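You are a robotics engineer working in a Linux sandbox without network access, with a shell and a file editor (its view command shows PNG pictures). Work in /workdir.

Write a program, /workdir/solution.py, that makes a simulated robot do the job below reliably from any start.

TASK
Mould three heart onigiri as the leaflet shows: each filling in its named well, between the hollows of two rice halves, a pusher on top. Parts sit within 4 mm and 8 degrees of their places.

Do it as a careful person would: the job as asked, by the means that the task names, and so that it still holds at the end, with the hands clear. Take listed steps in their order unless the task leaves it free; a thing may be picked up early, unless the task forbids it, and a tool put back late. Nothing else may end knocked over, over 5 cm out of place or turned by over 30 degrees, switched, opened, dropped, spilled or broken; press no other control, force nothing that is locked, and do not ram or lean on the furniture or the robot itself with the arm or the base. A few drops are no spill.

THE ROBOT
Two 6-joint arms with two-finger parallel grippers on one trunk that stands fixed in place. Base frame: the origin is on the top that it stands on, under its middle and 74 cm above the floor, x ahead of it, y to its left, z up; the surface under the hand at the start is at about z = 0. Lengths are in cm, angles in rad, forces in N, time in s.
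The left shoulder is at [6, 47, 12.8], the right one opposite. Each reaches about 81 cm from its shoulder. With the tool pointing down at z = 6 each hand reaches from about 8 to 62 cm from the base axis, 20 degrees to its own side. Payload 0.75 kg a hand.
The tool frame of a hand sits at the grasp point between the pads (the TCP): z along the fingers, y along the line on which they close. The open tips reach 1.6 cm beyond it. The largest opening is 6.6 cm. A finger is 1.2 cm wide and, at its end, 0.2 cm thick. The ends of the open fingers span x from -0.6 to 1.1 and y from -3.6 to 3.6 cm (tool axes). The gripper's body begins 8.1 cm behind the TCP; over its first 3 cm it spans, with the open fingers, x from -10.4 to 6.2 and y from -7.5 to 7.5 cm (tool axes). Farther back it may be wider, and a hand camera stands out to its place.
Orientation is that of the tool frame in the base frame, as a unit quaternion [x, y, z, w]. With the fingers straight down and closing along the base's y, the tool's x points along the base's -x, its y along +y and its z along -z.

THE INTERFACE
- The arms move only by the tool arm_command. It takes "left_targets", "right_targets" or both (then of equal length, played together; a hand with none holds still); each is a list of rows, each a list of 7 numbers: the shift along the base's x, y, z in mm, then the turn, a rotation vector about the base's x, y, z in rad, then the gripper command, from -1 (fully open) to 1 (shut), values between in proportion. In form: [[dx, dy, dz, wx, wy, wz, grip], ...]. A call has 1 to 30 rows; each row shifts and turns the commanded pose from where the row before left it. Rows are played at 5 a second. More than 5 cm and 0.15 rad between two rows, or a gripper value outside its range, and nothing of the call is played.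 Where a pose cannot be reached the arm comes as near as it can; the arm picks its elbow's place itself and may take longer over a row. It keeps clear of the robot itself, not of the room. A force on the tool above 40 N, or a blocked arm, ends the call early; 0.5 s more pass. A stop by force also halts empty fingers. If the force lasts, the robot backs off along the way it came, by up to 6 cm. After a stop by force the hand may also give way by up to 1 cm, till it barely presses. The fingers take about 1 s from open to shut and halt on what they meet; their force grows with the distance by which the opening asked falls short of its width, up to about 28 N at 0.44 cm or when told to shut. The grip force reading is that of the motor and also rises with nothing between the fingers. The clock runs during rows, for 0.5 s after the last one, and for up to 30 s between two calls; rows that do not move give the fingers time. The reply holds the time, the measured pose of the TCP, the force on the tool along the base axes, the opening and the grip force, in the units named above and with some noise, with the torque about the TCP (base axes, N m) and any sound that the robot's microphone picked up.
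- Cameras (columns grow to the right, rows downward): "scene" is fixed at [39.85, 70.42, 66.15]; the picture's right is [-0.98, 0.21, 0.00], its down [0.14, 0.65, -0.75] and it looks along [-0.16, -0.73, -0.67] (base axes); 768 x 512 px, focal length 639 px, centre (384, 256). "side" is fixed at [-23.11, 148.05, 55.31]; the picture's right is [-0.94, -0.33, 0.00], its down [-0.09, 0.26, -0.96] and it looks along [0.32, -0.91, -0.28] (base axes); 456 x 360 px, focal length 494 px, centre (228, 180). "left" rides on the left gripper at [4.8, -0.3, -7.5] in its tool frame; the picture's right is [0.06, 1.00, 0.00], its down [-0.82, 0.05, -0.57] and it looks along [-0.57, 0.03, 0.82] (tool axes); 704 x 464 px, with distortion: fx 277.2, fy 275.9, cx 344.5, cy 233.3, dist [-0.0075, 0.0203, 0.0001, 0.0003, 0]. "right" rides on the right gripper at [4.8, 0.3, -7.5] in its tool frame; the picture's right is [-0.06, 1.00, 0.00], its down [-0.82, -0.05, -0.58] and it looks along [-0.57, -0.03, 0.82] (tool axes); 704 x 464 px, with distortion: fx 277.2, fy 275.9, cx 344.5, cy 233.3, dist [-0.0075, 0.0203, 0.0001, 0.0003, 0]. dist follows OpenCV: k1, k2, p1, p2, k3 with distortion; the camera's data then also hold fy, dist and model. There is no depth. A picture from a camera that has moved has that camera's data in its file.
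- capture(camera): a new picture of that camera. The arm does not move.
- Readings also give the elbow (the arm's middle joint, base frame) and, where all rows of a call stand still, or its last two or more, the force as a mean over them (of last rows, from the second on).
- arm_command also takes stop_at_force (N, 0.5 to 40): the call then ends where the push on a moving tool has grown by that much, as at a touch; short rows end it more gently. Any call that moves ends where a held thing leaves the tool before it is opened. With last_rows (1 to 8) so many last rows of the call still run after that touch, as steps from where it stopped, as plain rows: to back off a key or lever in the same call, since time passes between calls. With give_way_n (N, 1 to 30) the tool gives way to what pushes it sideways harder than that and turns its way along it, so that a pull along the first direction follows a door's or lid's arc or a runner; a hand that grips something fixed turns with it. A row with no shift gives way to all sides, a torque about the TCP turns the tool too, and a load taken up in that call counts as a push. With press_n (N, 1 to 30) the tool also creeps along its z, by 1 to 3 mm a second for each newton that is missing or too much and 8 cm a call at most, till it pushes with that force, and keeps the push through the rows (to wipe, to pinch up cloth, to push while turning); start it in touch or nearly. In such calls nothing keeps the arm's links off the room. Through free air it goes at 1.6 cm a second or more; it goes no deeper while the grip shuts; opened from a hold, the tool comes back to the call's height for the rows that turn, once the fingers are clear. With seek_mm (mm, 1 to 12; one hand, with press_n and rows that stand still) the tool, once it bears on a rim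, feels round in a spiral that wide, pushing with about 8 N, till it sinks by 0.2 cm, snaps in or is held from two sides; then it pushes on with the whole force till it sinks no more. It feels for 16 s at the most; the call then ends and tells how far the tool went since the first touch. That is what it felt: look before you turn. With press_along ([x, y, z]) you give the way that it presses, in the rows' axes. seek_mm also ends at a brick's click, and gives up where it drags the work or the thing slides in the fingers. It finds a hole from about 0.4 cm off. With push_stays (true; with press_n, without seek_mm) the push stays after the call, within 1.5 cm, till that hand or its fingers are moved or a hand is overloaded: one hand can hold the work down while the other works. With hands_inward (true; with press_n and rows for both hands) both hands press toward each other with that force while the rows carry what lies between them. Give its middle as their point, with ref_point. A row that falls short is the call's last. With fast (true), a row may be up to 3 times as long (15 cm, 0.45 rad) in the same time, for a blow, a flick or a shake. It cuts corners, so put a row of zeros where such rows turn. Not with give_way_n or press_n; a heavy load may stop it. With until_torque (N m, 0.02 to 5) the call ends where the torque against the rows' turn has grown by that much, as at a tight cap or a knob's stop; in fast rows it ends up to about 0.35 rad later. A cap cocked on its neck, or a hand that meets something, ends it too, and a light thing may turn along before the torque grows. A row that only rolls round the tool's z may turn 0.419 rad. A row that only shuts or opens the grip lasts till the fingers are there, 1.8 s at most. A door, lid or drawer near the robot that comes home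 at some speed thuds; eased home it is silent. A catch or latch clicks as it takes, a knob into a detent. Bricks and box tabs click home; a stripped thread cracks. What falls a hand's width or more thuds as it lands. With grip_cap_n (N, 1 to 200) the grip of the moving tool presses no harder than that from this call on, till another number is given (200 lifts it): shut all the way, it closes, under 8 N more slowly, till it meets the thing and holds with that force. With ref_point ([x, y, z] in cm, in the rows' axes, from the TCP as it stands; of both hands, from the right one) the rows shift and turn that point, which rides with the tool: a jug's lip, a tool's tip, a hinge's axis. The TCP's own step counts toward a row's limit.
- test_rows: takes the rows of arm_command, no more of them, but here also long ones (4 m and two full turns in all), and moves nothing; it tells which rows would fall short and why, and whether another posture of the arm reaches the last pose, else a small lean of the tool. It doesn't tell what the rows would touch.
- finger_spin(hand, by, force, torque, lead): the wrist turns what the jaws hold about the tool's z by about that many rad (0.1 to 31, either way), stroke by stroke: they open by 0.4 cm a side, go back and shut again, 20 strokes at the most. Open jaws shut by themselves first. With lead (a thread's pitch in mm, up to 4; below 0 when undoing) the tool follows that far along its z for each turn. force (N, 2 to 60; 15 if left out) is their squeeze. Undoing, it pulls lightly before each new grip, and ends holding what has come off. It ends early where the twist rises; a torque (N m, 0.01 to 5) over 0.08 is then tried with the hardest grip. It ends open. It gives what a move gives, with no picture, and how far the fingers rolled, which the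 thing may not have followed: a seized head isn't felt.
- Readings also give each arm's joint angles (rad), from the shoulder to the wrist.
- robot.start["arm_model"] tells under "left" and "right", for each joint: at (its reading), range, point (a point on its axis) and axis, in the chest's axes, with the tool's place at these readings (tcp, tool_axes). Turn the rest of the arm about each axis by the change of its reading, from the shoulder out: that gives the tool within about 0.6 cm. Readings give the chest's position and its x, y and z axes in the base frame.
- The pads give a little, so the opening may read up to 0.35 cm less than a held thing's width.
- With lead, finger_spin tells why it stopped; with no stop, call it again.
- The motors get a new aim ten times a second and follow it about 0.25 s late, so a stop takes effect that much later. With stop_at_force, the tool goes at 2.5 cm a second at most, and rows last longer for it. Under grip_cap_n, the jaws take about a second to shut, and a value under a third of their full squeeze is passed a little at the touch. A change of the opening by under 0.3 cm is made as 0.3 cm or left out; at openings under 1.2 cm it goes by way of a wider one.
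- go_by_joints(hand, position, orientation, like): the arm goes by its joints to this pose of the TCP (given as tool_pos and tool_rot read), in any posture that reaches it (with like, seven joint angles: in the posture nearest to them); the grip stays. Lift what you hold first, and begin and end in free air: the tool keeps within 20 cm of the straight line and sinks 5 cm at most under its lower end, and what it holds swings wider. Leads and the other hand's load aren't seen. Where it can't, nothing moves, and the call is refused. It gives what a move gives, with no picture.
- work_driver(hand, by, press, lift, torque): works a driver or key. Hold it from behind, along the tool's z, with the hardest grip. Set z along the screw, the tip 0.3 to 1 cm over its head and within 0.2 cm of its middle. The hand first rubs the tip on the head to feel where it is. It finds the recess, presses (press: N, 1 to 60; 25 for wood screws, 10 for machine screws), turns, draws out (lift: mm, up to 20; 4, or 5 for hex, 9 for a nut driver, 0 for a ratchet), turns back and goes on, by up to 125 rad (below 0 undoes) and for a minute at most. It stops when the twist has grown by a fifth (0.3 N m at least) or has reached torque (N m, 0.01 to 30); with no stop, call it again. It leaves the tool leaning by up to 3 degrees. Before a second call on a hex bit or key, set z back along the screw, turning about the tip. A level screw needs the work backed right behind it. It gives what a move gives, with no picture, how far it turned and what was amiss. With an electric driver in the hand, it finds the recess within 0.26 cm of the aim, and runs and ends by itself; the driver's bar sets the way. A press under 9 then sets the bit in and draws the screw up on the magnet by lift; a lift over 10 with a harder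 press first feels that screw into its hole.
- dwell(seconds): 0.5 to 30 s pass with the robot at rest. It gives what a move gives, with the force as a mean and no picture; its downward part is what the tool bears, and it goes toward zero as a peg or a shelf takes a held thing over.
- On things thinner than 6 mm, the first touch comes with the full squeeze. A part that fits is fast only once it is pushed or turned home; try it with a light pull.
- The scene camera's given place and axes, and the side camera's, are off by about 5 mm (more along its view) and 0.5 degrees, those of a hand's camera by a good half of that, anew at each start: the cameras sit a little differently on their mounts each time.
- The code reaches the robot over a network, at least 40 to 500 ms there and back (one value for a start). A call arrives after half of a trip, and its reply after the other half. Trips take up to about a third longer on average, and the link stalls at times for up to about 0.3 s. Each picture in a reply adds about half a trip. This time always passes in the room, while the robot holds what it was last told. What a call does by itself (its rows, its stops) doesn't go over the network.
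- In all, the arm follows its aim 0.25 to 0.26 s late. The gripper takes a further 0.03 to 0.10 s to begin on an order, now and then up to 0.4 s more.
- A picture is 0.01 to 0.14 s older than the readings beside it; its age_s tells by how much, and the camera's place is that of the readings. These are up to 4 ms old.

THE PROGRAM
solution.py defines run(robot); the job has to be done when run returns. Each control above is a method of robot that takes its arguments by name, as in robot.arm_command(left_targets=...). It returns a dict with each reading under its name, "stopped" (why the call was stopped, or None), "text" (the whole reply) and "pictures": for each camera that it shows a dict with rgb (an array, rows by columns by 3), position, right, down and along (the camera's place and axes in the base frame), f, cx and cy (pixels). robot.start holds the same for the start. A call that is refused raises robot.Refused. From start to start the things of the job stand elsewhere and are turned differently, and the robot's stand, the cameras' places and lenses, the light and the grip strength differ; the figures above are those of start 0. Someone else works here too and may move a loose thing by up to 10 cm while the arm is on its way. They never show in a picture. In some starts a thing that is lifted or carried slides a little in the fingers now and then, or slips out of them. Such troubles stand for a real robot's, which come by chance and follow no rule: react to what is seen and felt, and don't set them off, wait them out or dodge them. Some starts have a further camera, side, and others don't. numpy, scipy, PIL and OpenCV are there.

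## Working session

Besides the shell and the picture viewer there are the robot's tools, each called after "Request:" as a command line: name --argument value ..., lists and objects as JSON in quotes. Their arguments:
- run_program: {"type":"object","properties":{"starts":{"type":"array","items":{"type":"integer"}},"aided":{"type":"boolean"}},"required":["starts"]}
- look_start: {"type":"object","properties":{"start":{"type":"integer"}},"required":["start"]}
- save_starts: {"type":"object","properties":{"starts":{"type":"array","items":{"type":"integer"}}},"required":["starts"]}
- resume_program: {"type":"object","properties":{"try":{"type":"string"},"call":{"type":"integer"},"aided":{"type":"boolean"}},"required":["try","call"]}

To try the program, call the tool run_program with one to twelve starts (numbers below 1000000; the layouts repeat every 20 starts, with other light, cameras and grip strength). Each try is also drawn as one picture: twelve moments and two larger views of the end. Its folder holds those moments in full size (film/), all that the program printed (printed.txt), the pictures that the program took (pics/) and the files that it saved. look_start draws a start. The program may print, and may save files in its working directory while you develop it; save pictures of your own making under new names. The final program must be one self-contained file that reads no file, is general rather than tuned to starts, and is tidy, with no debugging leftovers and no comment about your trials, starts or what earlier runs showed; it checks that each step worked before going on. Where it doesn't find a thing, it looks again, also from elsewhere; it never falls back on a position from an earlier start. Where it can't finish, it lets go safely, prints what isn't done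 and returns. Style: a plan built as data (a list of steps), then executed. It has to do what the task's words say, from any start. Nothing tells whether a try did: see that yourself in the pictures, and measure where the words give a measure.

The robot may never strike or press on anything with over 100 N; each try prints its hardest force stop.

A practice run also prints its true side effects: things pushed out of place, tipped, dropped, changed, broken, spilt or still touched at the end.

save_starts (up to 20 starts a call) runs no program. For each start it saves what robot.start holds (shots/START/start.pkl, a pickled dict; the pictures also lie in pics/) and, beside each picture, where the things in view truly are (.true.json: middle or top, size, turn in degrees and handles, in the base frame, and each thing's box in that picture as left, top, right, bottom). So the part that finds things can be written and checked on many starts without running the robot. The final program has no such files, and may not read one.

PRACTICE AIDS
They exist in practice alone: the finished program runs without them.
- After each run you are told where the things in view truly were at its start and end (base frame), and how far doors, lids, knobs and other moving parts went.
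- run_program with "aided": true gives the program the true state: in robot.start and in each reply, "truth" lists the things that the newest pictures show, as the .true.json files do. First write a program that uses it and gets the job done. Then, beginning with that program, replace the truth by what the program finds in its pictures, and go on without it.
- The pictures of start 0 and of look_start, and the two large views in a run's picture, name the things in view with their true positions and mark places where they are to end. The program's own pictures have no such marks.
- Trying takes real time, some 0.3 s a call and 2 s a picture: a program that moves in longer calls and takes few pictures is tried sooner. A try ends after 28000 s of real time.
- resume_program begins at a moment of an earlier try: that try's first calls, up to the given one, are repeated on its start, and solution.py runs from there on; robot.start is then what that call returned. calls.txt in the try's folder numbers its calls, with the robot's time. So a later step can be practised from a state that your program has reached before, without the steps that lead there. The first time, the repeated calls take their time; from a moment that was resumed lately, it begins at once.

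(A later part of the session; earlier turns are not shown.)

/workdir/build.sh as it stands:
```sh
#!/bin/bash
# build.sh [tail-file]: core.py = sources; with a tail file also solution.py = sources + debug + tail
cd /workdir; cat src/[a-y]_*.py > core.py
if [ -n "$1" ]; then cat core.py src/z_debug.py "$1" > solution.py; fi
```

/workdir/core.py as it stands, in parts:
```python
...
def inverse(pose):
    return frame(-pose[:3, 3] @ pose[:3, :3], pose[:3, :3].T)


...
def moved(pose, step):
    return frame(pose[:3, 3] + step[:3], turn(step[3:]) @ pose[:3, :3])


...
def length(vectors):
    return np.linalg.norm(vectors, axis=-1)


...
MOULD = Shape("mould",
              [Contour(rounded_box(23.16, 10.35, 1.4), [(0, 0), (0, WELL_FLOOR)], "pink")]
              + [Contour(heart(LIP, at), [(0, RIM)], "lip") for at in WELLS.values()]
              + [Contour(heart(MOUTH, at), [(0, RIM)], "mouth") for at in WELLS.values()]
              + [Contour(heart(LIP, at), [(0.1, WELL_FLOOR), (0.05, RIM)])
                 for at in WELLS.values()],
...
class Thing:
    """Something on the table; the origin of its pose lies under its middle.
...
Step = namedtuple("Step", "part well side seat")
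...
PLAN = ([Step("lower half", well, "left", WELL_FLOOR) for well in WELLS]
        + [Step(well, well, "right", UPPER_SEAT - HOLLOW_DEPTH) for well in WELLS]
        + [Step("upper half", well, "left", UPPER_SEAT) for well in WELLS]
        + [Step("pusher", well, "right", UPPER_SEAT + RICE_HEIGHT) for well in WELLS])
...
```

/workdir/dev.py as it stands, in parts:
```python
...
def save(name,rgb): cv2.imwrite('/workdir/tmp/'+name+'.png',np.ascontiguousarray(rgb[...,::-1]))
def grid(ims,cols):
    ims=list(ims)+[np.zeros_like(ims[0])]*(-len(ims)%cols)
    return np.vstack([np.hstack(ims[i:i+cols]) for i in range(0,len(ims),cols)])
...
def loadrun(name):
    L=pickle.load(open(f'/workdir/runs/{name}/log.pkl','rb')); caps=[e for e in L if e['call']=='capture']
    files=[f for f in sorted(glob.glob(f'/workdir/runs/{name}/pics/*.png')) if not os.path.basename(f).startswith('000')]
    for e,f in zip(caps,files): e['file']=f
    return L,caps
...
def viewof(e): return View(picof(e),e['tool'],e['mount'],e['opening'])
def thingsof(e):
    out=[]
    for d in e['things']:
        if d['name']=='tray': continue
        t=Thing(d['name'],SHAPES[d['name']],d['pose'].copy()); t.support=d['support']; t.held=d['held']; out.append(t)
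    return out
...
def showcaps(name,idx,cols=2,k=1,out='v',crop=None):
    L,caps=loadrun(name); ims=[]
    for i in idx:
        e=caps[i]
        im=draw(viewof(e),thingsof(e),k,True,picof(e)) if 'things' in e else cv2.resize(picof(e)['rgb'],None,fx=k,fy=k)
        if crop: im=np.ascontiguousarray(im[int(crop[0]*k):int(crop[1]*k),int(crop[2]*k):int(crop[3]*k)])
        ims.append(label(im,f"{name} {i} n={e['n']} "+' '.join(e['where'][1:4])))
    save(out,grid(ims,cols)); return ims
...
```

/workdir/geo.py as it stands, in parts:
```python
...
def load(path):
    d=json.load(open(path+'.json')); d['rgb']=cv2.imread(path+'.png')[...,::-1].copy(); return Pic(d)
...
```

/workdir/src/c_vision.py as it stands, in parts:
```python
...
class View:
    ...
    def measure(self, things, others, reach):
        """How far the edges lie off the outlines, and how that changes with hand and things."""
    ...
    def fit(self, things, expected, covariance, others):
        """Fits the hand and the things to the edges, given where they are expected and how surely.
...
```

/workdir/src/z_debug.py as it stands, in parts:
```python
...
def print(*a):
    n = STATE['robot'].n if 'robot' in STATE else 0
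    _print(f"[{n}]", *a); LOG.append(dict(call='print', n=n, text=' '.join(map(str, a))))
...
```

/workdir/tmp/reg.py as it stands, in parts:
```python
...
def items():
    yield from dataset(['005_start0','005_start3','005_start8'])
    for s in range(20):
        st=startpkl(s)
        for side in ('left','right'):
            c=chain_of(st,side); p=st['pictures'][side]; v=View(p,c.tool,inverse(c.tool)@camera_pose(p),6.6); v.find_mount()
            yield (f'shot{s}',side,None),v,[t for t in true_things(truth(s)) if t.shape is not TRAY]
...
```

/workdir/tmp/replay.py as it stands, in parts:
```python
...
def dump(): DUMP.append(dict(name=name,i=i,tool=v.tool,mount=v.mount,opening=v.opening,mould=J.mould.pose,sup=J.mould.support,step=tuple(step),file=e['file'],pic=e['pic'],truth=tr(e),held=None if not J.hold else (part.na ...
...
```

```bash
cd /workdir && python3 - <<'E'
from dev import *
R=[]
for d in sorted(glob.glob('runs/009_*')+glob.glob('runs/010_*')+['runs/011_start88']):
    n=os.path.basename(d); L,caps=loadrun(n)
    R+=[(round(t['support'],2),round(t['shown'],2),n,k,e['step'][:2],e['where'][2]) for k,e in enumerate(caps) if ('place' in e['where'] or 'seating' in e['where']) for t in e['things'] if t['name']=='mould' and t['shown']>0.12]
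R.sort(); print(len(R)); [print(r) for r in R[:14]]
ims=[]; seen=set()
for r in R:
    if r[2] in seen: continue
    seen.add(r[2]); ims+=showcaps(r[2],[r[3]])
    if len(ims)==4: break
save('v',grid(ims,2))
E
```

```text
1644
(np.float64(0.52), np.float64(0.44), '009_start41', 129, ('pusher', 'kelp'), 'home_in')
(np.float64(0.52), np.float64(0.47), '009_start41', 128, ('pusher', 'kelp'), 'place')
(np.float64(0.53), np.float64(0.6), '011_start88', 158, ('pusher', 'kelp'), 'sight')
(np.float64(0.54), np.float64(0.44), '009_start41', 130, ('pusher', 'kelp'), 'home_in')
(np.float64(0.54), np.float64(0.59), '010_start68', 132, ('pusher', 'kelp'), 'place')
(np.float64(0.54), np.float64(0.61), '009_start48', 146, ('pusher', 'kelp'), 'home_in')
(np.float64(0.56), np.float64(0.58), '010_start68', 133, ('pusher', 'kelp'), 'home_in')
(np.float64(0.56), np.float64(0.58), '011_start88', 157, ('pusher', 'kelp'), 'sight')
(np.float64(0.56), np.float64(0.69), '010_start70', 118, ('pusher', 'salmon'), 'seating')
(np.float64(0.57), np.float64(0.37), '010_start70', 117, ('pusher', 'salmon'), 'home_in')
(np.float64(0.57), np.float64(0.61), '011_start88', 159, ('pusher', 'kelp'), 'sight')
(np.float64(0.58), np.float64(0.56), '010_start73', 131, ('pusher', 'kelp'), 'place')
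(np.float64(0.59), np.float64(0.58), '009_start48', 144, ('pusher', 'kelp'), 'place')
(np.float64(0.6), np.float64(0.36), '010_start70', 115, ('pusher', 'salmon'), 'place')
```

View /workdir/tmp/v.png

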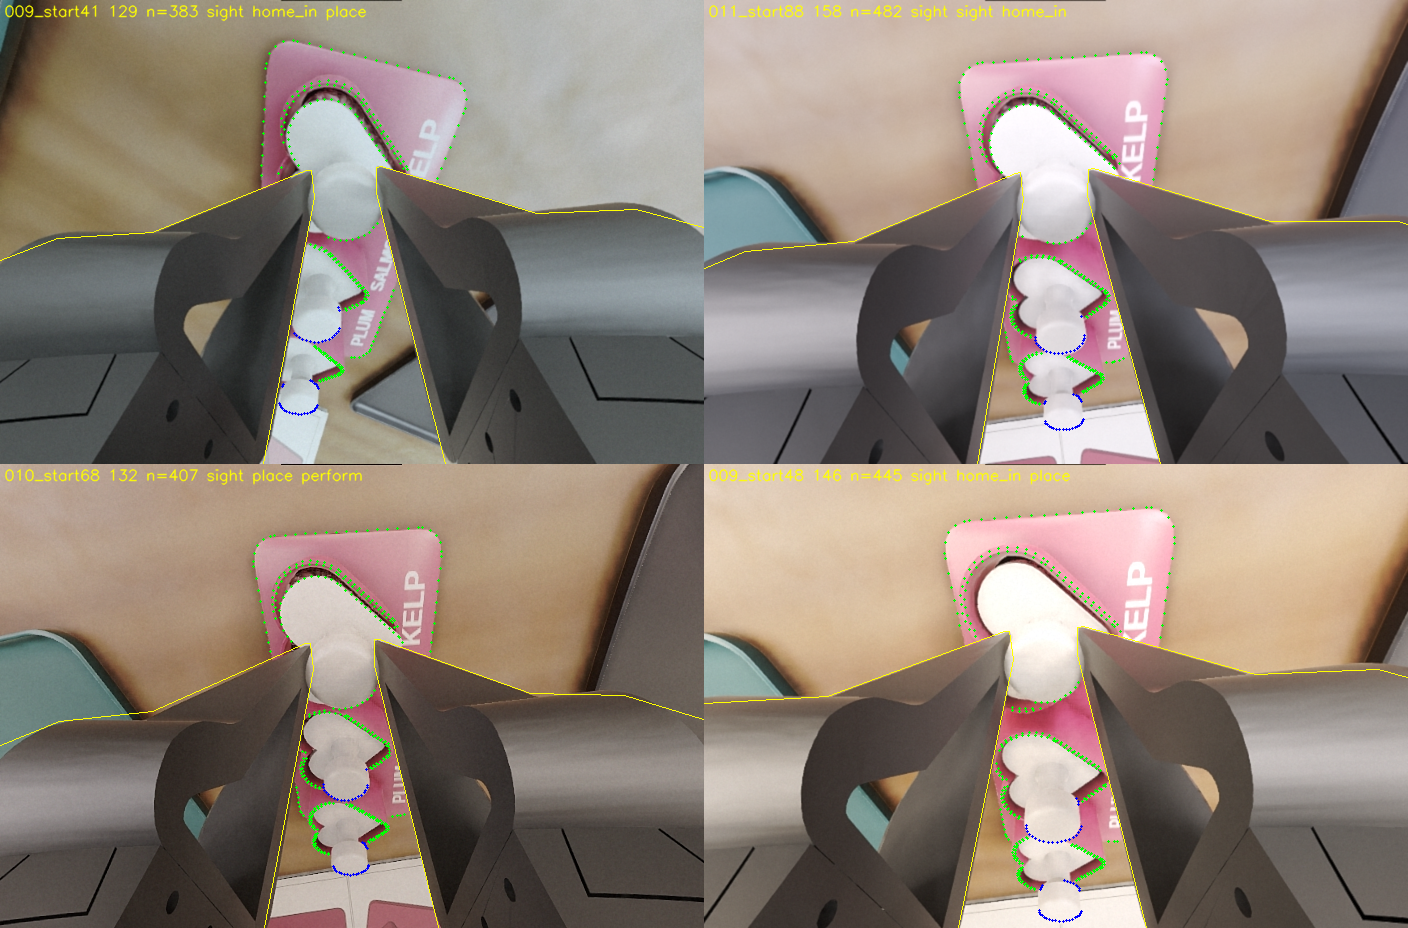

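```bash
cd /workdir && cat > tmp/sup.py <<'E'
import sys; sys.path.insert(0,'.')
from dev import *
C=MOULD.contours; NM=MOULD._replace(contours=[c for c in C if c.cue!='mouth'])
def sup(v,pose,others,shape):
    t=Thing('m',shape,pose); rows,misses,shares=v.measure([t],others,2.5); return float(((abs(misses)<1.8)@shares)[0])
rng=np.random.default_rng(0); R=[]; part=int(sys.argv[1])
for d in sorted(glob.glob('runs/009_*')+glob.glob('runs/010_*'))[part::2]:
    n=os.path.basename(d); L,caps=loadrun(n)
    for k,e in enumerate(caps):
        m=[t for t in e['things'] if t['name']=='mould']
        if not ('place' in e['where'] or 'seating' in e['where']) or m[0]['shown']<=0.12 or (m[0]['support']>0.74 and rng.random()>0.2): continue
        v=viewof(e); T=thingsof(e); M=[t for t in T if t.shape is MOULD][0]; others=[t for t in T if t is not M]; r=[]
        for jolt in (0,1):
            a=rng.uniform(0,7); dd=jolt*rng.uniform(1,3); t=Thing('m',MOULD,moved(M.pose,np.r_[dd*np.cos(a),dd*np.sin(a),0,0,0,jolt*rng.uniform(-.1,.1)])); v.tool=e['tool']
            v.fit([t],[t.pose],np.diag(np.r_[0.08,0.08,0.06,0.005,0.005,0.004,0.08,0.08,0.05,0.003,0.003,0.02])**2,others)
            r+=[t.support,sup(v,t.pose,others,NM),length((inverse(v.tool)@t.pose-inverse(e['tool'])@M.pose)[:3,3])]
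        R.append(r+[PLAN.index(Step(*e['step']))])
pickle.dump(R,open(f'tmp/sup{part}.pkl','wb'))
E
export OMP_NUM_THREADS=1; (timeout 560 python3 tmp/sup.py 0 & timeout 560 python3 tmp/sup.py 1; wait); python3 - <<'E'
import pickle,numpy as np
np.set_printoptions(precision=2,suppress=True)
R=np.array(pickle.load(open('tmp/sup0.pkl','rb'))+pickle.load(open('tmp/sup1.pkl','rb'))); print(len(R))
for g in range(4):
    r=R[R[:,6]//3==g]; w=r[r[:,5]>0.5]
    print(g,len(r),'right: all',np.percentile(r[:,0],[0,2,10,50]),'no mouth',np.percentile(r[:,1],[0,2,10,50]),'| wrong: all',np.percentile(w[:,3],[50,90,98,100]),'no mouth',np.percentile(w[:,4],[50,90,98,100]))
E
```

```text
466
0 87 right: all [0.67 0.7  0.74 0.88] no mouth [0.55 0.57 0.61 0.83] | wrong: all [0.2  0.3  0.37 0.46] no mouth [0.13 0.26 0.31 0.44]
1 99 right: all [0.65 0.68 0.73 0.85] no mouth [0.55 0.56 0.66 0.8 ] | wrong: all [0.2  0.29 0.36 0.42] no mouth [0.13 0.25 0.37 0.43]
2 108 right: all [0.67 0.7  0.72 0.81] no mouth [0.56 0.59 0.65 0.78] | wrong: all [0.18 0.3  0.38 0.5 ] no mouth [0.12 0.27 0.39 0.46]
3 172 right: all [0.54 0.55 0.63 0.73] no mouth [0.44 0.5  0.56 0.7 ] | wrong: all [0.16 0.3  0.37 0.46] no mouth [0.11 0.27 0.39 0.5 ]
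```

```bash
cd /workdir && python3 - <<'E'
from dev import *
R={}
for d in sorted(glob.glob('runs/009_*')+glob.glob('runs/01[01]_*')):
    n=os.path.basename(d); L,caps=loadrun(n); g=None
    for e in L:
        if e['call']=='choose' and e['grasp']: g=e['grasp']['part'][:3,3]
        if e['call']=='capture' and 'pick' in e['where'] and 'sight' in e['where'] and g is not None:
            T=[t for t in e['things'] if t['name']==e['step'][0] and length(t['pose'][:2,3]-g[:2])<4 and not t['held']]
            if T: R.setdefault(T[0]['kind'],[]).append((round(float(T[0]['support']),2),round(float(T[0]['shown']),2),n[4:],e['n']))
for k,v in R.items(): v.sort(); print(k,len(v),v[:22])
E
grep -n "SEEN" src/*.py
```

```text
rice 871 [(0.0, 1.0, 'start48', 225), (0.0, 1.0, 'start49', 39), (0.0, 1.0, 'start64', 65), (0.0, 1.0, 'start69', 38), (0.0, 1.0, 'start79', 200), (0.0, 1.0, 'start81', 58), (0.0, 1.0, 'start88', 104), (0.02, 1.0, 'start51', 199), (0.03, 1.0, 'start84', 302), (0.08, 1.0, 'start65', 68), (0.09, 1.0, 'start56', 43), (0.12, 1.0, 'start97', 9), (0.15, 1.0, 'start81', 47), (0.24, 1.0, 'start93', 319), (0.74, 1.0, 'start97', 80), (0.77, 0.79, 'start88', 120), (0.79, 0.79, 'start41', 43), (0.8, 0.8, 'start63', 50), (0.8, 1.0, 'start73', 19), (0.81, 0.8, 'start54', 42), (0.81, 0.8, 'start81', 19), (0.81, 0.82, 'start57', 42)]
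filling 418 [(0.0, 1.0, 'start80', 119), (0.19, 1.0, 'start86', 188), (0.65, 1.0, 'start97', 205), (0.81, 1.0, 'start46', 109), (0.81, 1.0, 'start88', 145), (0.83, 1.0, 'start65', 113), (0.83, 1.0, 'start78', 111), (0.85, 1.0, 'start48', 131), (0.87, 1.0, 'start93', 179), (0.88, 1.0, 'start55', 111), (0.88, 1.0, 'start56', 114), (0.88, 1.0, 'start73', 103), (0.9, 1.0, 'start64', 106), (0.9, 1.0, 'start79', 137), (0.9, 1.0, 'start80', 128), (0.9, 1.0, 'start93', 117), (0.91, 0.65, 'start64', 114), (0.92, 1.0, 'start64', 112), (0.92, 1.0, 'start70', 129), (0.92, 1.0, 'start72', 177), (0.92, 1.0, 'start79', 142), (0.92, 1.0, 'start84', 137)]
pusher 418 [(0.02, 1.0, 'start88', 425), (0.76, 0.59, 'start84', 399), (0.78, 0.66, 'start73', 385), (0.81, 0.65, 'start68', 401), (0.81, 0.7, 'start96', 454), (0.83, 0.62, 'start48', 398), (0.83, 0.92, 'start84', 397), (0.87, 0.95, 'start68', 399), (0.88, 0.63, 'start48', 431), (0.88, 0.66, 'start69', 388), (0.88, 0.67, 'start70', 329), (0.88, 0.68, 'start40', 354), (0.88, 0.71, 'start96', 549), (0.88, 0.95, 'start73', 383), (0.9, 0.63, 'start88', 443), (0.9, 0.66, 'start56', 383), (0.9, 0.66, 'start93', 469), (0.9, 0.66, 'start97', 473), (0.91, 0.7, 'start40', 327), (0.92, 0.58, 'start41', 373), (0.92, 0.74, 'start80', 446), (0.92, 0.75, 'start46', 371)]
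src/h_job.py:24:SEEN = 0.48  # the support at which a known thing counts as still there
src/h_job.py:159:        found = self.belief.learn(arm, view, expected, self.obstacles(*expected) + held, SEEN)
```

```bash
cd /workdir && sed -i 's/^SEEN = 0.48/SEEN = 0.43/' src/h_job.py && ./build.sh && cp core.py solution.py && python3 -c "import solution" && awk 'length>100' solution.py | wc -l; wc -l solution.py; grep -n "open(\|pickle\|truth\|imread\|print(" solution.py; grep -n "#" solution.py; sed -n '/^class Job/,/    def learn/p;/    def second_look/,$p' solution.py
```

```text
0
1482 solution.py
1392:            print(fault)
1407:                print(fault)
1458:                print(f"the {step.part} in the {step.well} well needs a second look")
1460:                print(fault)
1471:                print(f"the {step.part} in the {step.well} well is {seating}")
1478:            print(f"not done: {step.part} into the {step.well} well")
18:# ---------------------------------------------------------------- geometry
88:# ---------------------------------------------------------------- the things and their shapes
112:# The heart is two round lobes and a rounded point, joined by straight flanks.
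156:TRAY_FLOOR, TRAY_RIM, WELL_FLOOR, RIM = 0.4, 1.3, 1.0, 5.1  # heights over the table
158:LIP, MOUTH = 0.43, 0.3  # by how much a well's rim and its opening outgrow a half
159:# The wells' middles in the mould's frame, in the order of their labels.
203:# ---------------------------------------------------------------- pictures
205:# One finger in the tool frame, with the hand shut.
212:WORK_SPAN = (9, 49)  # how far ahead things are looked for
406:                if contour.cue == "mouth":  # seen coarsely, it is dark only in an empty well
510:# ---------------------------------------------------------------- kinematics
512:JOINTS = [0, 1, 3, 4, 5, 6]  # the joints that move, of the seven that are read
574:# ---------------------------------------------------------------- the hand, its grips and its room
582:STRETCH = 58.5  # the farthest that the wrist is sent from the shoulder
583:# The hand's body stays out of the zone of the leaning leaflet and away from the camera's pole.
628:# A pinch is a way to take a part. `tips` is the height of the fingertips over the part's foot,
629:# `opening` the gap to approach with, and `release` by how much the fingers open to let go.
670:# ---------------------------------------------------------------- one arm
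680:# For each joint: how it rests off its aim, and how much that varies.
686:# The spreads of the errors by which the tool lies off its reading.
932:# ---------------------------------------------------------------- what is known, and how surely
934:# How far off a thing may seem in one picture, since its outline is modelled only roughly.
1009:# ---------------------------------------------------------------- the job
1021:# Where a hand looks from; y counts towards its own side.
1023:# Spreads of a thing's pose, as shift and rotation vector.
1028:SLIDES = lattice((-0.9, 0.9, 61), (0, 0, 1), (-0.6, 0.9, 51))  # of a part along the pads
1030:SEEN = 0.43  # the support at which a known thing counts as still there
class Job:
    """Carries out a plan with one arm at a time, and keeps track of the things on the table."""

    def __init__(self, robot, plan):
        self.robot, self.steps, self.belief = robot, list(plan), Belief()
        self.arms = {side: Arm(robot, side, self.belief) for side in SOUGHT}
        self.working = self.arms["right"]
        self.faults = (Trouble, robot.Refused, ValueError, cv2.error)
        self.mould, self.loose, self.seated, self.hold = None, [], [], None
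        self.hollows, self.troubled = {}, False

    def obstacles(self, *but):
        things = list(self.loose)
        if self.mould:
            things += [self.mould] + [Thing(part.name, part.shape, self.mould.pose @ part.pose)
                                      for part in self.seated]
        return [thing for thing in things if thing not in but]

    def forget(self, thing):
        self.belief.forget(thing)
        if thing is self.mould:
            self.mould = None
        else:
            self.loose.remove(thing)

    def learn(self, arm, view):
    def second_look(self, arm, step):
        """Judges the step's part again, from straight above its well."""
        if not self.mould:
            self.survey(arm, step)
        self.overlook(arm, *self.well(step)[:2, 3] + (0, 1.5 * arm.outward), 12.5)
        return self.seating(arm, step)

    def set_down(self, arm):
        """Lowers the held part onto its resting place."""
        hold = self.hold
        if arm.tool[2, 3] < 12:
            arm.settle(arm.within_reach(raised(arm.tool, 3)))
        self.travel(arm, hold.tool_for(raised(hold.rest, 4)))
        view = arm.look()
        hold.check(view)
        self.learn(arm, view)
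        for height in (1, 0.15):
            arm.settle(hold.tool_for(raised(hold.rest, height)), 2)
        hold.part.pose = hold.rest
        self.belief.loosen(hold.part, NEWLY_FOUND)
        self.loose.append(hold.part)

    def let_go(self, arm):
        """Leaves the hand empty, open and above everything."""
        try:
            if self.hold and abs(arm.opening - self.hold.width) < 0.5:
                self.set_down(arm)
        except self.faults as fault:
            print(fault)
        self.hold = None
        if arm.grip == 1 and arm.opening > 0.8:
            arm.set_opening(arm.opening + 0.45)
        arm.settle(arm.within_reach(raised(arm.tool, max(12 - arm.tool[2, 3], 0))))
        arm.set_opening(WIDE_OPEN)

    def withdraw(self, arm):
        """Parks the arm on its own side with an empty hand."""
        for _ in range(2):
            try:
                self.let_go(arm)
                self.travel(arm, frame((25, 42 * arm.outward, 18), pointing(np.pi, 0)))
                return
            except self.faults as fault:
                print(fault)

    def turn_to(self, side):
        """Makes way for that side's arm, and returns it."""
        if side != self.working.side:
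            self.withdraw(self.working)
            self.working = self.arms[side]
        return self.working

    def hand_over(self, arm, step):
        """Sets the step's part down beside the mould; returns the arm that is nearer its well."""
        spots = lattice((15, 45, 16), (-12, 12, 13), (0, 0, 1)) + Y * self.mould.at[1]
        free = [spot for spot in spots if distance_to(self.obstacles(), spot[None]) > 8]
        place = frame(min(free, key=lambda spot: length(spot - 24 * X)), self.mould.pose[:3, :3])
        grasp = self.choose(arm, step, place, [])
        self.pick(arm, grasp)
        self.hold.rest = place @ upright(0, 0, 0, self.hold.spin_for(grasp.heading))
        self.let_go(arm)
        return self.turn_to("left" if self.well(step)[1, 3] > 0 else "right")

    def prepare(self, step, tried, afresh):
        """Finds the step's part; returns an arm and a grasp that bring it to the well."""
        arm = self.turn_to(step.side)
        if afresh or not self.mould or self.lacks(step):
            self.survey(arm, step)
        try:
            return arm, self.choose(arm, step, self.well(step), tried)
        except OutOfReach:
            arm = self.hand_over(arm, step)
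            self.survey(arm, step)
            return arm, self.choose(arm, step, self.well(step), tried)

    def perform(self, step):
        """Carries out one step, starting anew after any trouble; returns how the part lies."""
        fetched, tried = False, []
        for attempt in range(ATTEMPTS):
            try:
                if attempt:
                    self.let_go(self.working)
                if fetched:
                    seating = self.second_look(self.working, step)
                    if seating != ABSENT:
                        return seating
                    fetched = False
                arm, grasp = self.prepare(step, tried, attempt > 0)
                tried.append(grasp)
                self.pick(arm, grasp)
                fetched = True
                self.place(arm, step, grasp.heading)
                if self.seating(arm, step) == SEATED:
                    return SEATED
                print(f"the {step.part} in the {step.well} well needs a second look")
            except self.faults as fault:
                print(fault)
                self.troubled = True
        return ABSENT

    def carry_out(self):
        for arm in self.arms.values():
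            arm.view_of(self.robot.start["pictures"][arm.side])
        while self.steps:
            step = self.steps[0]
            seating = self.perform(step)
            if seating != SEATED:
                print(f"the {step.part} in the {step.well} well is {seating}")
                break
            place = frame(WELLS[step.well] + Z * step.seat)
            self.seated.append(Thing(step.part, SHAPES[step.part], place))
            self.steps.pop(0)
        self.withdraw(self.working)
        for step in self.steps:
            print(f"not done: {step.part} into the {step.well} well")


def run(robot):
    Job(robot, PLAN).carry_out()
```

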